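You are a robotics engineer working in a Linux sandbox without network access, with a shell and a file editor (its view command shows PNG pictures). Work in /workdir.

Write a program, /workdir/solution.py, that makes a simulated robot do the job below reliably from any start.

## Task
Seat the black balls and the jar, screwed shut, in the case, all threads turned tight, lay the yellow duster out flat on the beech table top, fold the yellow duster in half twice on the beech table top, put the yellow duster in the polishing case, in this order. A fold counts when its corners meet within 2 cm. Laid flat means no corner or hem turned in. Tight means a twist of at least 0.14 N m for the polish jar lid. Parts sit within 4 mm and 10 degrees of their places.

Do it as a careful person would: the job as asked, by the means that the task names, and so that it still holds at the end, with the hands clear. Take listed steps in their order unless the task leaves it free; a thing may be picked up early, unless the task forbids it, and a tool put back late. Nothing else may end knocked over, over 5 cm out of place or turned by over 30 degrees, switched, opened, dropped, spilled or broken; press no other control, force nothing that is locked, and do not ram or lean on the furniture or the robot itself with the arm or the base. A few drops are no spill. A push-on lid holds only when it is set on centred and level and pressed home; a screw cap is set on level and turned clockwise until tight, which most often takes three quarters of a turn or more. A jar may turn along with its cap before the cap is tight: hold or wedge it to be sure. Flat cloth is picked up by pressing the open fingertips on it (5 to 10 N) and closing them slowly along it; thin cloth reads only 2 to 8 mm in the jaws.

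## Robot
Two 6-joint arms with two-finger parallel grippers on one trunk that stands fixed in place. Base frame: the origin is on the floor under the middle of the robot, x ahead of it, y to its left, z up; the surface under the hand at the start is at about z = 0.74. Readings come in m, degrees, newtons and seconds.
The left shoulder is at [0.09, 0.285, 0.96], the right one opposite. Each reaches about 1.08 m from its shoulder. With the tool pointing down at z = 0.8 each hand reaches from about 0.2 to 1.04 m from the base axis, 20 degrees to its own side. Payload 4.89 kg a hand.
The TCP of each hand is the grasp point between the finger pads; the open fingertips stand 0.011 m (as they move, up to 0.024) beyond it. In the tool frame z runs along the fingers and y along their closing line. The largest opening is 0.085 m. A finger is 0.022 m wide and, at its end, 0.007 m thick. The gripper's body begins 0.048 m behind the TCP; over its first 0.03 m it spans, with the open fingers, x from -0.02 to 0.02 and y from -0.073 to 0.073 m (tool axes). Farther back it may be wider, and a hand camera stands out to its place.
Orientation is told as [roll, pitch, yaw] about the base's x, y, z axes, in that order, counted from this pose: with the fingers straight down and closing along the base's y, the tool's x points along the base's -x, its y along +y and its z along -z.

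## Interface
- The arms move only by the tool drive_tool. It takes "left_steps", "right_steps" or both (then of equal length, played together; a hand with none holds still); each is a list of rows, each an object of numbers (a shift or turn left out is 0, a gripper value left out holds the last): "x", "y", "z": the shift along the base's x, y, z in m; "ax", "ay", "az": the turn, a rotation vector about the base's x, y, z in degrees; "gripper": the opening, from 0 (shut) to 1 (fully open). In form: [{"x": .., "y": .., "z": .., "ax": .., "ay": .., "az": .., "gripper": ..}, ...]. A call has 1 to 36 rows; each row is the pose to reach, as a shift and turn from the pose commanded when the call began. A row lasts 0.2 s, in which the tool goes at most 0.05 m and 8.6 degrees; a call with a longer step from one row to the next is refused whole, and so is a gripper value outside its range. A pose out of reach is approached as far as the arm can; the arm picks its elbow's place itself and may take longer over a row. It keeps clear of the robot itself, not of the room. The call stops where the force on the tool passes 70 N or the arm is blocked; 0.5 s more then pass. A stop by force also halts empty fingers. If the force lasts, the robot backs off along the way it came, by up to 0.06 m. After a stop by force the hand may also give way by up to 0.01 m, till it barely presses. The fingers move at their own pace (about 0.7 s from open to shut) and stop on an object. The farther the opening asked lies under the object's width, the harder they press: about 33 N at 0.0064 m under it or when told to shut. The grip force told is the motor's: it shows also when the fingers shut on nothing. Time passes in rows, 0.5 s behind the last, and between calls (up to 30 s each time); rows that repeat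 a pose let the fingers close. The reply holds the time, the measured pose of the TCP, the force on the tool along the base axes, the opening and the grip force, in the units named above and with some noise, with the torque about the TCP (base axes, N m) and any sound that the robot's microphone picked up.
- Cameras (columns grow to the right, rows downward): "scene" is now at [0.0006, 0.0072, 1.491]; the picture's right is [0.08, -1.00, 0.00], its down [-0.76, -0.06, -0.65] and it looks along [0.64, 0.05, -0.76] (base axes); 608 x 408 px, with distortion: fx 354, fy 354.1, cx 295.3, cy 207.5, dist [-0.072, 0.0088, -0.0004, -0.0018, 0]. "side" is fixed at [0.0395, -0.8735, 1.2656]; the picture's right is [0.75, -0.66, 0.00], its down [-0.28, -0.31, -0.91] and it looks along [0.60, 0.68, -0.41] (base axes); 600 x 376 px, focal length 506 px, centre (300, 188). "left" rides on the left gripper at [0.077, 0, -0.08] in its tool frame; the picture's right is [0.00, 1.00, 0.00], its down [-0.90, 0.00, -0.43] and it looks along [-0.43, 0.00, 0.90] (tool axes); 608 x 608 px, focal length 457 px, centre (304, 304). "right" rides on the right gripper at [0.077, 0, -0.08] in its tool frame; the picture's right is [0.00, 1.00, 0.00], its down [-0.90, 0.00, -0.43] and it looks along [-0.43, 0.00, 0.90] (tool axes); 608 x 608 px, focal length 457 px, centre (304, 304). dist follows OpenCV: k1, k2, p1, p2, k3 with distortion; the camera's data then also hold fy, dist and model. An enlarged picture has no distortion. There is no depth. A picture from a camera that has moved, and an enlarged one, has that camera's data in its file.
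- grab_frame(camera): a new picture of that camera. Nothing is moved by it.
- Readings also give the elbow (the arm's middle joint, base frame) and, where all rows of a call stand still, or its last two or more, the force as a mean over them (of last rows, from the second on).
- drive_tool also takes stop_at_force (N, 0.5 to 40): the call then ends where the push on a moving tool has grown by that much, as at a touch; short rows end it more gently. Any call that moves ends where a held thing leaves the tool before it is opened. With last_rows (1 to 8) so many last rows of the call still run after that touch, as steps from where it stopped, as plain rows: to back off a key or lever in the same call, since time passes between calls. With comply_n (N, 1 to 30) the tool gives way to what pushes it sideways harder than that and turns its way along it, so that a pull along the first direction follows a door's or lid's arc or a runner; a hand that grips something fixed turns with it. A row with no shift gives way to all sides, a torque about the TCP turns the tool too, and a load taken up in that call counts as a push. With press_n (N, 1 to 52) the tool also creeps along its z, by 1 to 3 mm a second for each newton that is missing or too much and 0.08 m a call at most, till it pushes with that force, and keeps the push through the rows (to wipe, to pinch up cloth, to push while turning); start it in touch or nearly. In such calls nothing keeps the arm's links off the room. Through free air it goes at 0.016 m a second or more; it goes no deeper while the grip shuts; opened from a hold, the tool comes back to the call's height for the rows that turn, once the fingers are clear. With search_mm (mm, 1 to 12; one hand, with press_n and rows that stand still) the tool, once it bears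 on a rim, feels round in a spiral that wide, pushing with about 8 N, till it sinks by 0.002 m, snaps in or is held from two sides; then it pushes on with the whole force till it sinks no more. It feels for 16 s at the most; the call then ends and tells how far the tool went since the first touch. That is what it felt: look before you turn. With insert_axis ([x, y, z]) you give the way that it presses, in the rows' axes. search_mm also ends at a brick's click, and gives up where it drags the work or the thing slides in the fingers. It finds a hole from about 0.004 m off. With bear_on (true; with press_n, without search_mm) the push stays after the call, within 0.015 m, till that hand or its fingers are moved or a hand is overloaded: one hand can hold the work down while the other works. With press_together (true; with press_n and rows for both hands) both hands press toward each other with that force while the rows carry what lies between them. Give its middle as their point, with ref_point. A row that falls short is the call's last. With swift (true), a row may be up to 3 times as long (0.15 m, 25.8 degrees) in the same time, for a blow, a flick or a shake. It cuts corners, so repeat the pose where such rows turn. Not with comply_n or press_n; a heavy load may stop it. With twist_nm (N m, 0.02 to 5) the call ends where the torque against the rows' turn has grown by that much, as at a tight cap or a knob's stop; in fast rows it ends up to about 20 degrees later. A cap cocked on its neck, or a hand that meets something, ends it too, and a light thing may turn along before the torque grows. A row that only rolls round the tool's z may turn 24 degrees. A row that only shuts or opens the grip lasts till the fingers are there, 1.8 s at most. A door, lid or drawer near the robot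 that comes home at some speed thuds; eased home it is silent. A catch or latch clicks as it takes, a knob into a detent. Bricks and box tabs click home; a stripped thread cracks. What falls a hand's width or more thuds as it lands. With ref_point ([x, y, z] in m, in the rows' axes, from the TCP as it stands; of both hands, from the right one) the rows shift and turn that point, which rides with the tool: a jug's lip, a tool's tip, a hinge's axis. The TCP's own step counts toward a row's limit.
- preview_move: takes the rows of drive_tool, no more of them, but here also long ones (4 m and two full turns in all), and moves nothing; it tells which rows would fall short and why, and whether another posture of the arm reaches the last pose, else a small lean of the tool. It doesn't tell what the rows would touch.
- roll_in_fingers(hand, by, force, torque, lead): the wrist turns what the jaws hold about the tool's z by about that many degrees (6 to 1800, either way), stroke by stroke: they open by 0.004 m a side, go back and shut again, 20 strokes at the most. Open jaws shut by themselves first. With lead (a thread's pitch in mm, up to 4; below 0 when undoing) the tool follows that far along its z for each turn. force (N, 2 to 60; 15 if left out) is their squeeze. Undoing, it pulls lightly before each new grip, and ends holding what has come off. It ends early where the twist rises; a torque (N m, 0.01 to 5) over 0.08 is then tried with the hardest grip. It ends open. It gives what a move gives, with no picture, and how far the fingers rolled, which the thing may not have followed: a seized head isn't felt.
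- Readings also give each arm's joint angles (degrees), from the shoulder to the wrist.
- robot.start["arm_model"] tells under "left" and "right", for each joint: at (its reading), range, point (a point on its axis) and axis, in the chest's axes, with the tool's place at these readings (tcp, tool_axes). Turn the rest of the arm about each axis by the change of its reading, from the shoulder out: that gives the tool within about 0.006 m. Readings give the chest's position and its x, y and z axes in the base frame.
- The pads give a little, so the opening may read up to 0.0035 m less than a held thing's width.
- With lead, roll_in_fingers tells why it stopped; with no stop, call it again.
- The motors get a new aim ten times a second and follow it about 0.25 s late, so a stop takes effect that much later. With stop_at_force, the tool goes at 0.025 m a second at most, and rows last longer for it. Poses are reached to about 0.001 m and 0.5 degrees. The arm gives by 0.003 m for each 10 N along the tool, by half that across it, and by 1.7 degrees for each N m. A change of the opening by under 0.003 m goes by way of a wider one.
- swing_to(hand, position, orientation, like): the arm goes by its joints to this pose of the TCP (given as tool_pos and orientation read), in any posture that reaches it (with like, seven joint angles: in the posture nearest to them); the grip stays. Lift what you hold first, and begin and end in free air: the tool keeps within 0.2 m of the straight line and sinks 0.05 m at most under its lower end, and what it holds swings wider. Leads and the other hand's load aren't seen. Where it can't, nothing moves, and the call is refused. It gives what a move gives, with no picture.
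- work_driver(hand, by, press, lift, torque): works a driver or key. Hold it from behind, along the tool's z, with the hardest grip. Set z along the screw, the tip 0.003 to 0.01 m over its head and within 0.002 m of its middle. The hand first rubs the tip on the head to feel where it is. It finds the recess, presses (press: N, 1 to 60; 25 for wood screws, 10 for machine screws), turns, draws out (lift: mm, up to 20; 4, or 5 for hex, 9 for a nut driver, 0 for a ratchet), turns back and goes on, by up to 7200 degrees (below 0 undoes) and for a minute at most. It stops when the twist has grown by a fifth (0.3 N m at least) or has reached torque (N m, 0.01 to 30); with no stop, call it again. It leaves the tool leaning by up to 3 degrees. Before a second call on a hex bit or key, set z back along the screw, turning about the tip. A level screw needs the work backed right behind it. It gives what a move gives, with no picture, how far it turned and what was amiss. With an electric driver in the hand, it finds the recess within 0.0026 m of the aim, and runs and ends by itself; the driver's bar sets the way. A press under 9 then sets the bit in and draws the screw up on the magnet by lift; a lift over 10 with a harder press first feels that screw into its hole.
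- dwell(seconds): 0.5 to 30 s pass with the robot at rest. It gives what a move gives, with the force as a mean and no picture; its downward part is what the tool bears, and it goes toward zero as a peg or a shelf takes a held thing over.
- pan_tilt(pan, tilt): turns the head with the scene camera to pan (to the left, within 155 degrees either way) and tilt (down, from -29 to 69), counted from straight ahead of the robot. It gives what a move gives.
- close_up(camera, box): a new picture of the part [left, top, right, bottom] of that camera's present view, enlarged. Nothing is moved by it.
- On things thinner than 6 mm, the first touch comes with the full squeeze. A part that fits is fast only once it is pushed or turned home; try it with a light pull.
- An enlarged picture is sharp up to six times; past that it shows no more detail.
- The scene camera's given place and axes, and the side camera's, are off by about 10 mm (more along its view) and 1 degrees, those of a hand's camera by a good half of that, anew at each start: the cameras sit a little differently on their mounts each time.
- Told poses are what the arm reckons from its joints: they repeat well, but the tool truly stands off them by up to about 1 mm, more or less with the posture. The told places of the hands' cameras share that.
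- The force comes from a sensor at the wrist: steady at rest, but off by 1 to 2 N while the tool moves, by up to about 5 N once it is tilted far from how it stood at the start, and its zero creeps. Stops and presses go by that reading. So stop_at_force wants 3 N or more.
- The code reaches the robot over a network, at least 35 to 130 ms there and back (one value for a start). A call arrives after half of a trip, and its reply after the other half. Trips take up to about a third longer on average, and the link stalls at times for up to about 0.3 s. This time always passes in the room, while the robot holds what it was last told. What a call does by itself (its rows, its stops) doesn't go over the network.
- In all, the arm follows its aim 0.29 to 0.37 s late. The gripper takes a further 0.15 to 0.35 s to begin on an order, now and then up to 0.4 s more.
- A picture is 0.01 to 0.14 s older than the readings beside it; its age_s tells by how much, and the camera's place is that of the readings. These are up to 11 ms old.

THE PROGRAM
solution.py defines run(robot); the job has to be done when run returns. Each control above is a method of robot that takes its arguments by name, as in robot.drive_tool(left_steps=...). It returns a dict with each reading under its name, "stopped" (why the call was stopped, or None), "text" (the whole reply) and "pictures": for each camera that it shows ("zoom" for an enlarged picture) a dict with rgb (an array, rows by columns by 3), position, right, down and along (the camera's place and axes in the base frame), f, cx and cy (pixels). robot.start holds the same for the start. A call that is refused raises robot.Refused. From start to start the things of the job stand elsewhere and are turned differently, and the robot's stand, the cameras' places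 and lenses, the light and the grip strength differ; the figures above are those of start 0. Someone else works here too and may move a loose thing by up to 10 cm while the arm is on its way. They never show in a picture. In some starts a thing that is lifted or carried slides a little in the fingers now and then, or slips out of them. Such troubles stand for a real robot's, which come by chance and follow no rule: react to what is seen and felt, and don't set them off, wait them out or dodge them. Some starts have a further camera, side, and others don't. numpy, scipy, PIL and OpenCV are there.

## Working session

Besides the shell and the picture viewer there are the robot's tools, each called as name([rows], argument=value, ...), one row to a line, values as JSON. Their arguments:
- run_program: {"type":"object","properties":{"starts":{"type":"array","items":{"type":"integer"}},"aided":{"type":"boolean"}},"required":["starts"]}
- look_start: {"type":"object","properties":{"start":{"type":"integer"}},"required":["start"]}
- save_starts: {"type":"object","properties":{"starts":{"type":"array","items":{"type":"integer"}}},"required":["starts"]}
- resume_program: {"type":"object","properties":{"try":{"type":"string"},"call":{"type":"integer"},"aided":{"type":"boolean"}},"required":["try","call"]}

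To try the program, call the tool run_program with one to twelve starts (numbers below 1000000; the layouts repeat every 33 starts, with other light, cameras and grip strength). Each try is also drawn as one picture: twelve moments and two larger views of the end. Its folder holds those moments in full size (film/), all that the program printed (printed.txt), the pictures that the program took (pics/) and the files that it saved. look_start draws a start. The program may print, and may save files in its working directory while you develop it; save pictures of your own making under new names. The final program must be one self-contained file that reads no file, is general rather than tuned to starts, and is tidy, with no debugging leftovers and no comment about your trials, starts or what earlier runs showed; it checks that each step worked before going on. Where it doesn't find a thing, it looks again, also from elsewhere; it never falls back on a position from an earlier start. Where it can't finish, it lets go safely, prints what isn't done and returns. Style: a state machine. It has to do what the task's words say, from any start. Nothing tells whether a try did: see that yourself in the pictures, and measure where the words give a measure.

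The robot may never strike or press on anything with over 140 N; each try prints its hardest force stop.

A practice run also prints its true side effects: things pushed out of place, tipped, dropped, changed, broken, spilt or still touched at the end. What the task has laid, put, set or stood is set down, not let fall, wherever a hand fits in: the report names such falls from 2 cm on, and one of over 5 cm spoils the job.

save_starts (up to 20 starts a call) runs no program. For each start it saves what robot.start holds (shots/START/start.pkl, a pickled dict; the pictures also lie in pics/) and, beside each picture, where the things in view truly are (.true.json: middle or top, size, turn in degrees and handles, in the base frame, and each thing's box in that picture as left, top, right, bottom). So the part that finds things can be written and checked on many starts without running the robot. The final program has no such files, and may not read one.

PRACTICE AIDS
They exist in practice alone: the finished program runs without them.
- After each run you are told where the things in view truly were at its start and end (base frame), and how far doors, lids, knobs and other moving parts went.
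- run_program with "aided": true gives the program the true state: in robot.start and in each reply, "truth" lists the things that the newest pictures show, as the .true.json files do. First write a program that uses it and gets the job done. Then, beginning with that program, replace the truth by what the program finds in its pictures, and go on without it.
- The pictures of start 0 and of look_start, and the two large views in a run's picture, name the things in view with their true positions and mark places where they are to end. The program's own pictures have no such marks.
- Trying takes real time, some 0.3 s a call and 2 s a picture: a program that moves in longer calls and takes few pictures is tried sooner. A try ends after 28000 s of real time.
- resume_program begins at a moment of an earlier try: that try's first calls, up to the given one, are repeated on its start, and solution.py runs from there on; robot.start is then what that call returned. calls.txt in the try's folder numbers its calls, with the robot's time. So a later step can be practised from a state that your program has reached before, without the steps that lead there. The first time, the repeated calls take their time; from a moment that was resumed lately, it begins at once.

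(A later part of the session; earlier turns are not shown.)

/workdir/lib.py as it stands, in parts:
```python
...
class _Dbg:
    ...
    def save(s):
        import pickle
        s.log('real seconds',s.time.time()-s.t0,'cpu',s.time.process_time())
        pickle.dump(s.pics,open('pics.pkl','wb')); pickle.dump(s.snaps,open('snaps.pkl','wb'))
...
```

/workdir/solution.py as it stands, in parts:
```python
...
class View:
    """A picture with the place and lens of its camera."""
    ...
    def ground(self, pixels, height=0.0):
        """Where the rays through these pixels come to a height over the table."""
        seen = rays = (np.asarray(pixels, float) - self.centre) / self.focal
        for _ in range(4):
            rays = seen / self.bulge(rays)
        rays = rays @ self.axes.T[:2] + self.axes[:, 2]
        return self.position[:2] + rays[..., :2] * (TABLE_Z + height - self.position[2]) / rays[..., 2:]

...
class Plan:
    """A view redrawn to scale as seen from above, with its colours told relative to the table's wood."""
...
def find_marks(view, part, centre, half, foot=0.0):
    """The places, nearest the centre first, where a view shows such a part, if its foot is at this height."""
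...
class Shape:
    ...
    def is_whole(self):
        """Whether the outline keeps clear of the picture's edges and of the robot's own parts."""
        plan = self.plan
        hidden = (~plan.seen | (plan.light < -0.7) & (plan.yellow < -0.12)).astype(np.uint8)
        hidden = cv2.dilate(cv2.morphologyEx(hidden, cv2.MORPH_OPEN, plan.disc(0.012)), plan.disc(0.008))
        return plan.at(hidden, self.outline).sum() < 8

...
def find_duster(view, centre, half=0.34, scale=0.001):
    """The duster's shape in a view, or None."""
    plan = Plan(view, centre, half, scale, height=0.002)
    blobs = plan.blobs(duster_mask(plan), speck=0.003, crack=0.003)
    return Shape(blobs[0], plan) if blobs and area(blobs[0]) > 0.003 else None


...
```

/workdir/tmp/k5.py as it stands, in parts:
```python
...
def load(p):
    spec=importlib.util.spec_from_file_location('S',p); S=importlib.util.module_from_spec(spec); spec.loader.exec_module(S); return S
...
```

```bash
cd /workdir && cp solution.py old/solution_081.py && cp -r src old/src_081 && cat > tmp/k6.py <<'EOF'
import json,numpy as np,glob,os
from PIL import Image,ImageDraw
from scipy.spatial.distance import pdist
import importlib.util
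spec=importlib.util.spec_from_file_location('S','/workdir/solution.py'); S=importlib.util.module_from_spec(spec); spec.loader.exec_module(S)
C={441:[[0.658,-0.206,0.746],[0.658,-0.209,0.753],[0.657,-0.209,0.752],[0.66,-0.207,0.747]],
442:[[0.754,-0.507,0.755],[0.754,-0.508,0.754],[0.748,-0.511,0.748],[0.748,-0.509,0.746]],
443:[[0.708,-0.156,0.754],[0.712,-0.158,0.755],[0.704,-0.152,0.746],[0.708,-0.153,0.747]],
444:[[0.652,-0.258,0.75],[0.654,-0.257,0.746],[0.661,-0.259,0.751],[0.662,-0.256,0.75]],
445:[[0.604,-0.311,0.753],[0.606,-0.31,0.749],[0.603,-0.306,0.746],[0.605,-0.305,0.746]],
446:[[0.507,-0.208,0.76],[0.507,-0.209,0.755],[0.504,-0.206,0.747],[0.502,-0.201,0.746]],
447:[[0.707,-0.212,0.755],[0.705,-0.207,0.746],[0.703,-0.209,0.754],[0.709,-0.212,0.754]],
448:[[0.603,-0.204,0.746],[0.609,-0.209,0.755],[0.605,-0.209,0.75],[0.606,-0.207,0.748]],
449:[[0.752,-0.105,0.751],[0.753,-0.106,0.747],[0.748,-0.105,0.746],[0.75,-0.104,0.746]],
450:[[0.555,-0.151,0.746],[0.559,-0.158,0.752],[0.556,-0.156,0.751],[0.56,-0.153,0.749]],
451:[[0.657,-0.158,0.757],[0.658,-0.16,0.754],[0.655,-0.156,0.746],[0.654,-0.157,0.746]],
452:[[0.609,-0.058,0.748],[0.608,-0.058,0.747],[0.605,-0.055,0.746],[0.608,-0.057,0.751]]}
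print({k:round(pdist(v).max()*1000) for k,v in C.items()})
def V(f):
    p=json.load(open(f[:-4]+'.json')); p['rgb']=np.array(Image.open(f).convert('RGB')); return S.View(p)
W=310
for part,starts in enumerate((range(441,447),range(447,453))):
    m=Image.new('RGB',(W*6,W*5))
    for i,s in enumerate(starts):
        fs=sorted(f for f in glob.glob(f'runs/081_start{s}/pics/*.png') if not os.path.basename(f).startswith('000'))
        m.paste(Image.open(fs[-1]).resize((W,W)),(W*i,W*4))
        want=['stow','quarter','half','flat']; got={}
        for f in fs[-2::-1]:
            v=V(f)
            if v.position[2]<1.15: continue
            sh=S.find_duster(v,v.ground(v.centre),0.34,0.002)
            if sh is None or not sh.is_whole(): continue
            if 'stow' not in got: got['stow']=(v,sh,f); continue
            if sh.cover<.33 and 'half' not in got: got['quarter']=(v,sh,f)
            elif .42<sh.cover<.58: got['half']=(v,sh,f)
            elif sh.cover>.9: got['flat']=(v,sh,f); break
        for r,k in enumerate(want[::-1]):
            if k in got:
                v,sh,f=got[k]; half=.19 if r<2 else .125
                im=Image.fromarray(S.Plan(v,sh.centre,half,2*half/W).rgb); ImageDraw.Draw(im).text((3,3),f'{s} {k} {os.path.basename(f)}',fill='red'); m.paste(im,(W*i,W*r))
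    m.save(f'tmp/v{part}.png')
EOF
time python3 - < tmp/k6.py
```

```text
{441: 8, 442: 11, 443: 13, 444: 10, 445: 9, 446: 16, 447: 10, 448: 12, 449: 6, 450: 10, 451: 11, 452: 6}
real	0m14.364s
user	0m13.684s
sys	0m0.741s
```

View /workdir/tmp/v0.png

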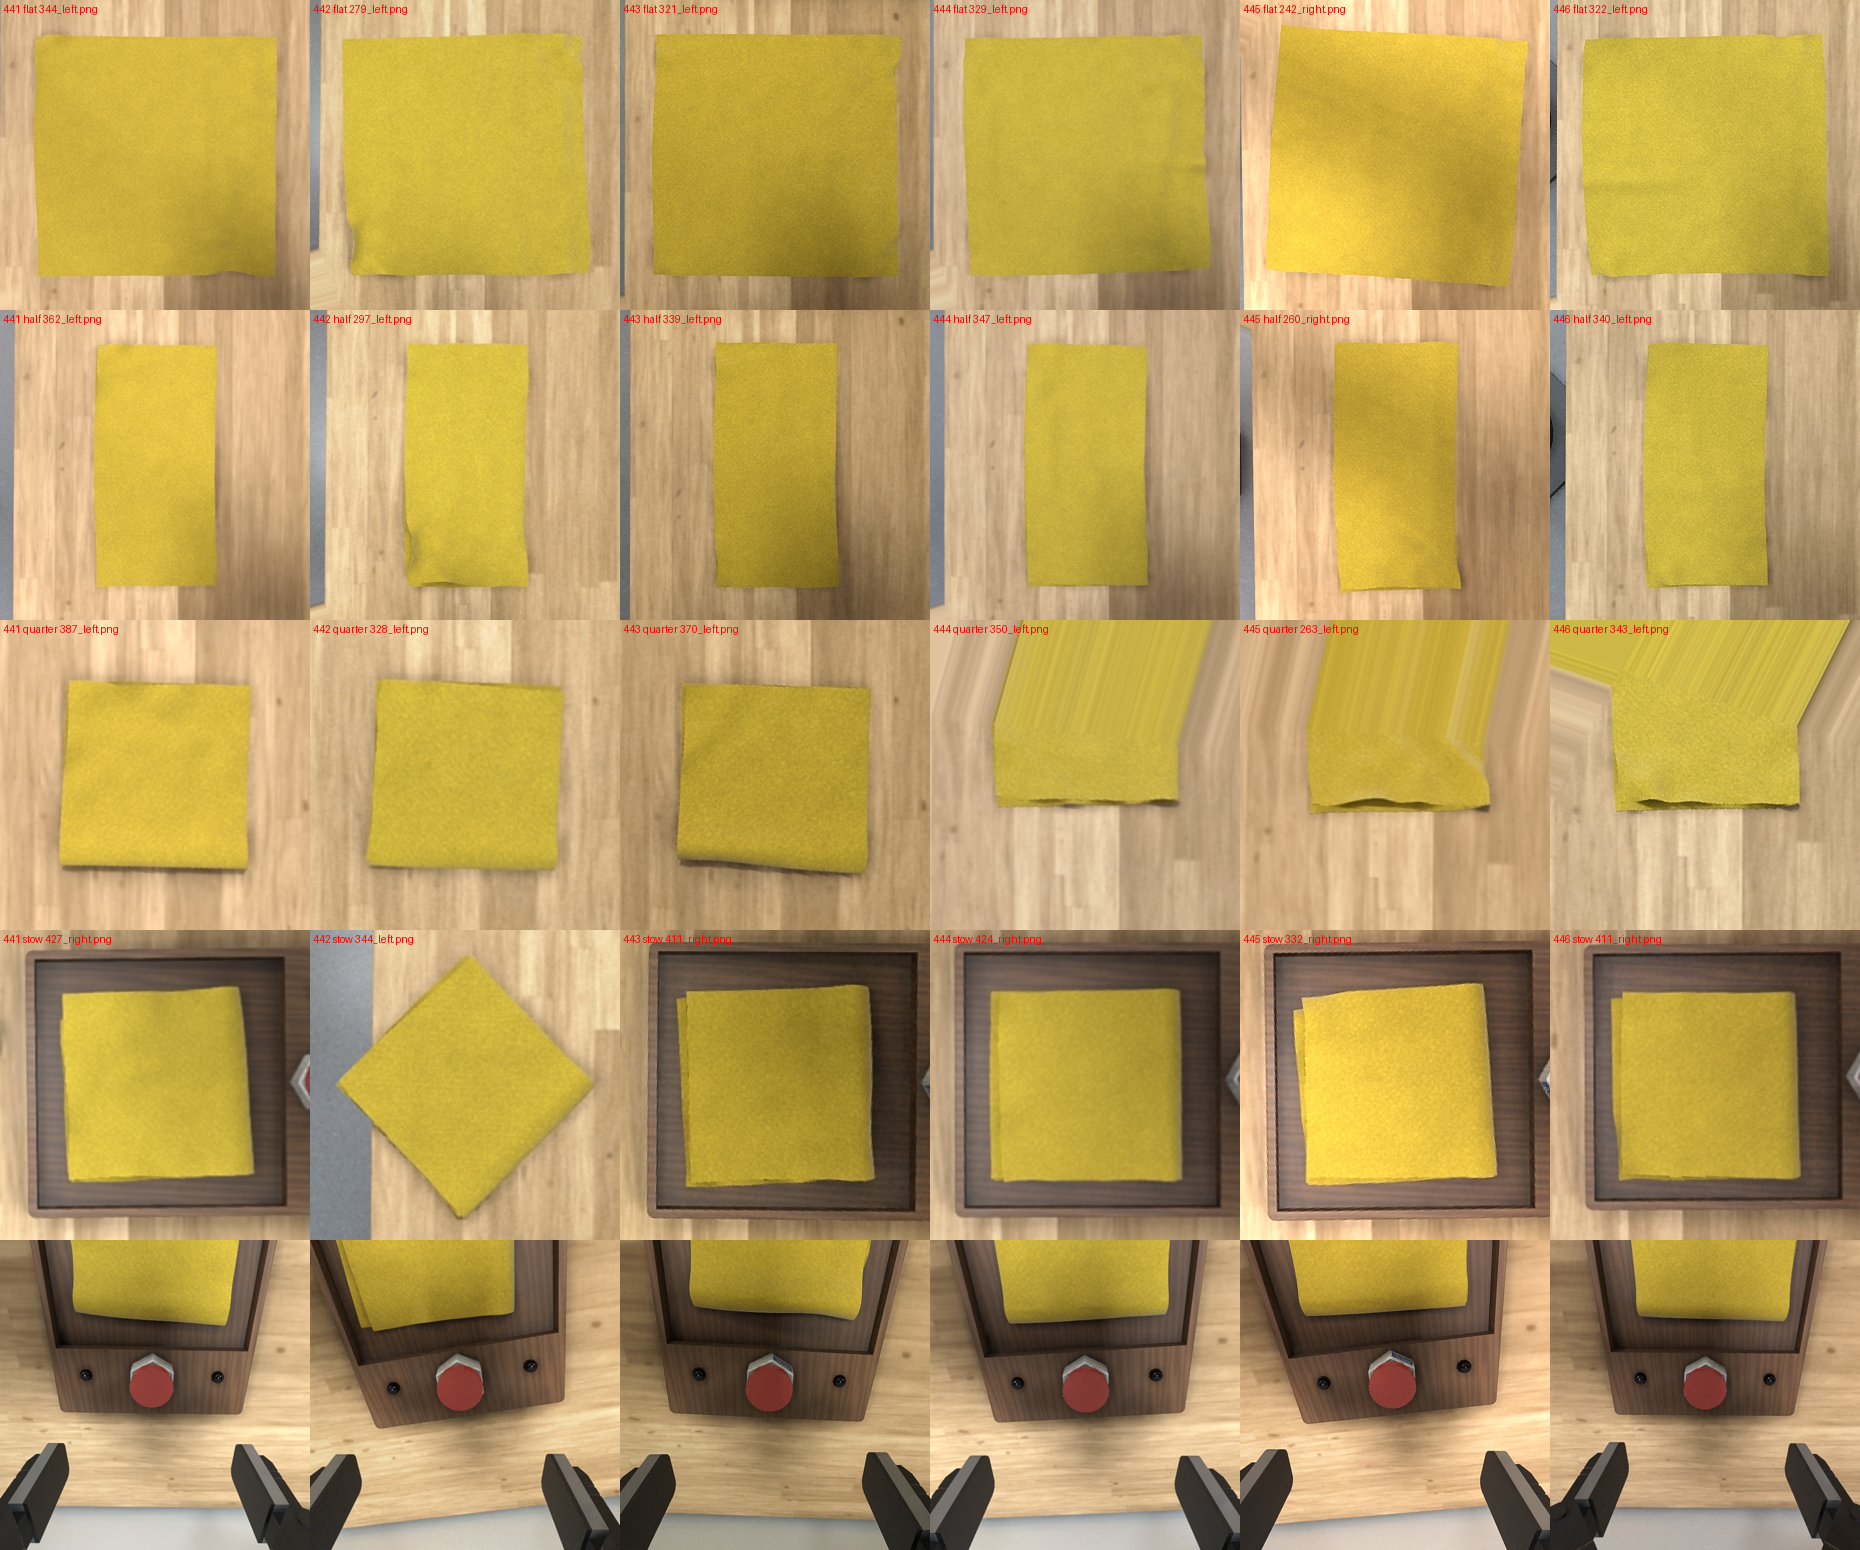

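View /workdir/tmp/v1.png

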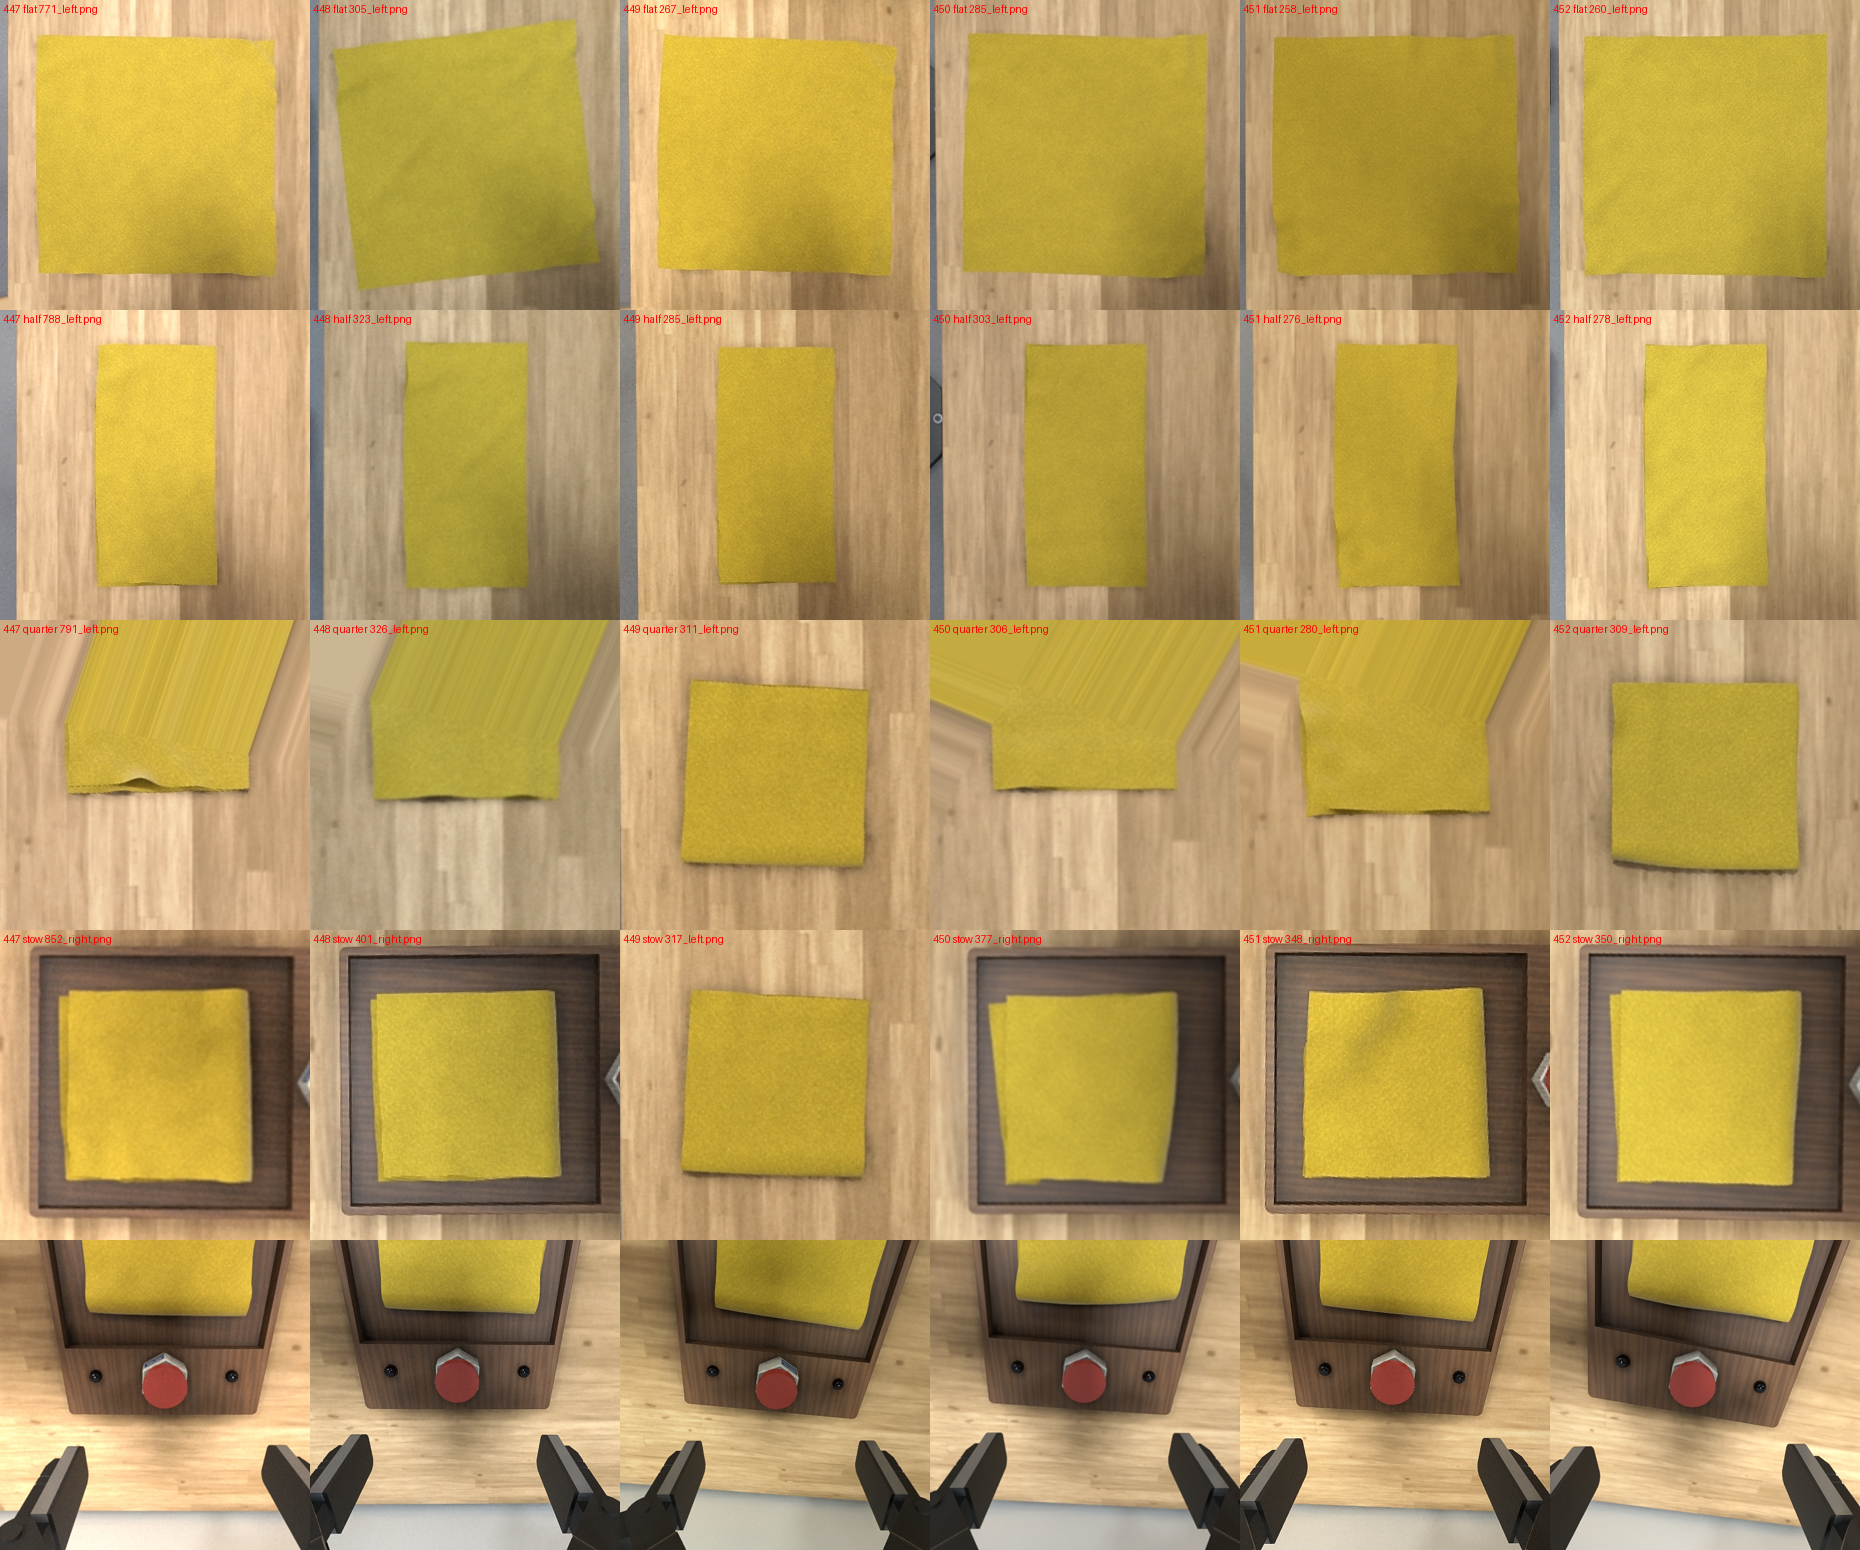

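```bash
cd /workdir && cat > tmp/k7.py <<'EOF'
import json,numpy as np,glob,os
from PIL import Image,ImageDraw
import importlib.util
spec=importlib.util.spec_from_file_location('S','/workdir/solution.py'); S=importlib.util.module_from_spec(spec); spec.loader.exec_module(S)
np.set_printoptions(precision=3,suppress=True)
def V(f):
    p=json.load(open(f[:-4]+'.json')); p['rgb']=np.array(Image.open(f).convert('RGB')); return S.View(p)
def files(s): return sorted(f for f in glob.glob(f'runs/081_start{s}/pics/*.png') if not os.path.basename(f).startswith('000'))
W=230
m=Image.new('RGB',(W*7,W*3))
for i,s in enumerate((444,445,446,447,448,450,451)):
    best=None
    for f in files(s)[-2::-1]:
        v=V(f)
        if v.position[2]<1.15: continue
        c=v.ground(v.centre); sh=S.find_duster(v,c,0.45,0.002)
        if sh is None or not sh.is_whole(): continue
        if sh.cover<.33: best=(v,sh,f)
        else: break
    v,sh,f=best
    im=Image.fromarray(S.Plan(v,sh.centre,.125,.25/W).rgb); ImageDraw.Draw(im).text((3,3),f'{s} {os.path.basename(f)}',fill='red'); m.paste(im,(W*i,0))
for s,part in ((441,S.JAR),(443,S.JAR),(451,S.JAR),(448,S.LID)):
    print(s,[(os.path.basename(f)[:3],*S.find_marks(V(f),part,V(f).ground(V(f).centre),.25)[:1]) for f in files(s) if 95<int(os.path.basename(f)[:3])<190])
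for r,(s,lo) in enumerate(((448,128),(451,105))):
    for i,f in enumerate([f for f in files(s) if int(os.path.basename(f)[:3])>=lo][:7]):
        im=Image.open(f).resize((W,W)); ImageDraw.Draw(im).text((3,3),f'{s} {os.path.basename(f)}',fill='red'); m.paste(im,(W*i,W*(r+1)))
m.save('tmp/m.png')
EOF
python3 - < tmp/k7.py; cmp solution.py runs/081_start452/solution.py && echo "solution.py is the version that was tried"; grep -nE "open\(|pickle|truth|DBG|import os|import sys" solution.py; grep -nE "^\s*#" solution.py | cut -c1-150; grep -n "print(" solution.py
```

```text
441 [('097',), ('100',), ('104', array([ 0.709, -0.468])), ('106', array([ 0.65 , -0.474])), ('109',), ('113', array([ 0.651, -0.474])), ('115', array([ 0.649, -0.474])), ('120', array([ 0.647, -0.473])), ('126', array([ 0.88 , -0.288])), ('133', array([ 0.859, -0.289])), ('136', array([ 0.859, -0.289])), ('140',), ('142',), ('146',), ('149',)]
443 [('101',), ('104',), ('108', array([ 0.681, -0.033])), ('110',), ('113',), ('117', array([0.677, 0.046])), ('119', array([0.679, 0.044])), ('124', array([0.684, 0.046])), ('127',), ('134', array([ 0.912, -0.237])), ('137', array([ 0.912, -0.237])), ('141',), ('143',), ('147',), ('150',)]
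451 [('098',), ('101',), ('105', array([0.554, 0.037])), ('107', array([0.543, 0.031])), ('112', array([0.543, 0.03 ])), ('119',), ('122', array([0.58, 0.01])), ('125', array([0.569, 0.005])), ('129', array([0.568, 0.005])), ('135',), ('142', array([ 0.855, -0.237])), ('145', array([ 0.855, -0.237])), ('149',), ('151',), ('155',), ('158',)]
448 [('098',), ('101',), ('105',), ('107',), ('112',), ('118',), ('125',), ('128',), ('131', array([ 0.554, -0.479])), ('134', array([ 0.553, -0.479])), ('143',), ('146', array([ 0.488, -0.451])), ('148', array([ 0.491, -0.453])), ('153', array([ 0.489, -0.454])), ('156',)]
solution.py is the version that was tried
24:# The robot
34:# The things
55:# ---------------------------------------------------------------- geometry
154:# ---------------------------------------------------------------- arms
362:# ---------------------------------------------------------------- pictures
496:# ---------------------------------------------------------------- camera mounts and the table
558:# ---------------------------------------------------------------- the case and the parts in pictures
632:# A part is found by a round mark of one colour: its mask, its radius, and how high over the part's foot it lies.
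633:# The fingers take the part where it has this width, with their tips at this height over its foot.
634:# Seated, its foot is at this height and its mark shows within this play of the seat.
709:# ---------------------------------------------------------------- the duster in pictures
712:# Limits of neatness: the least and the most for the short and the long sides; the dent and the scatter at the cloth's
713:# own corners; and how deep an upper layer's edge may lie inside the outline, within some reach of those corners.
714:# At the spine's end that edge may lie deeper.
858:# ---------------------------------------------------------------- looking about
961:# ---------------------------------------------------------------- balls, jar and lid
1271:# ---------------------------------------------------------------- handling cloth
1273:# A hold closes the fingers along a bearing: astride a point or, with a sweep, one finger from that point to the other.
1274:# It then takes the point through its stops: rows of x, y, height over the table, turn, and lean in x and y.
1498:# ---------------------------------------------------------------- spreading, folding and stowing
1871:# ---------------------------------------------------------------- the state machine
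2002:        print(f"Not done: {', '.join(left)}." if left else "The job is done.")
2011:                print(f"Setback in {state.value[0]}: {trouble}")
```

View /workdir/tmp/m.png

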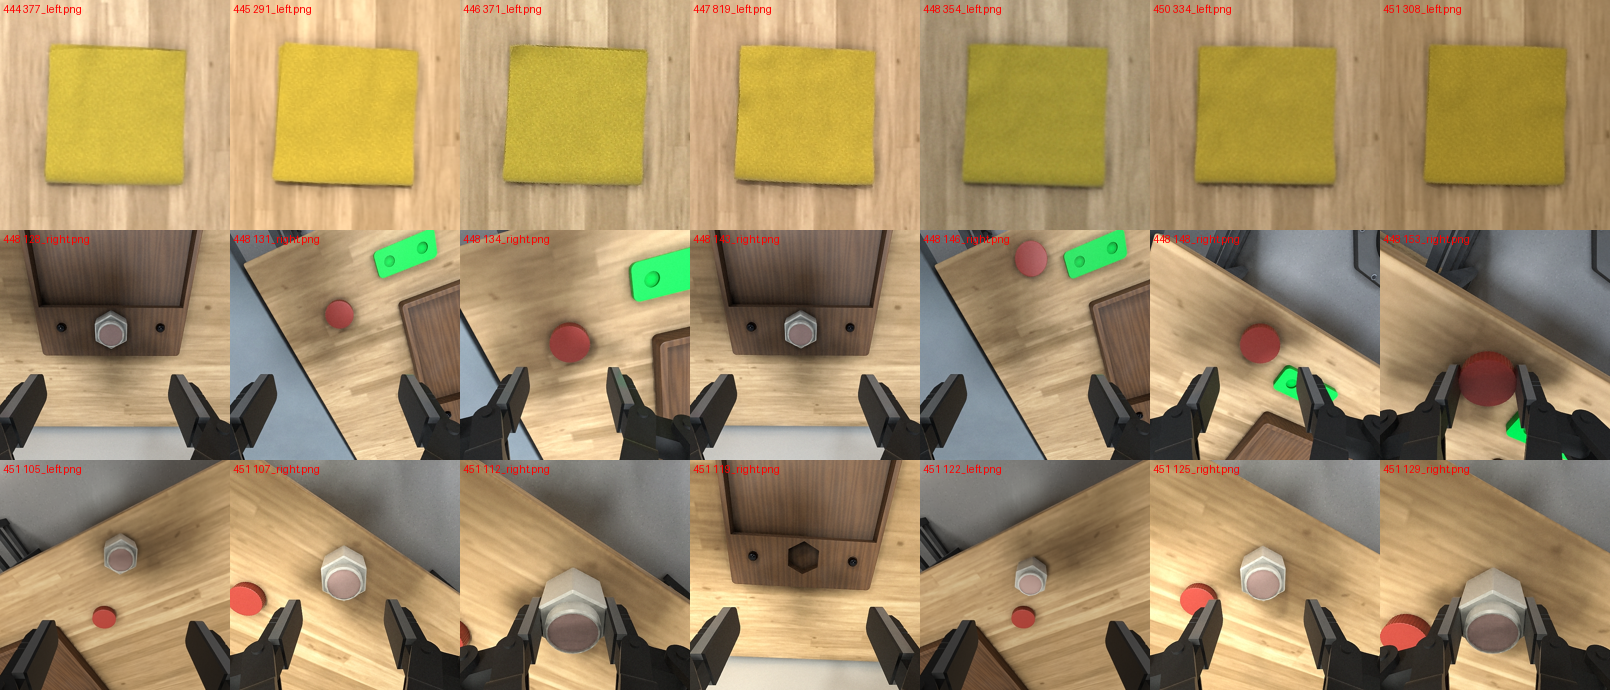

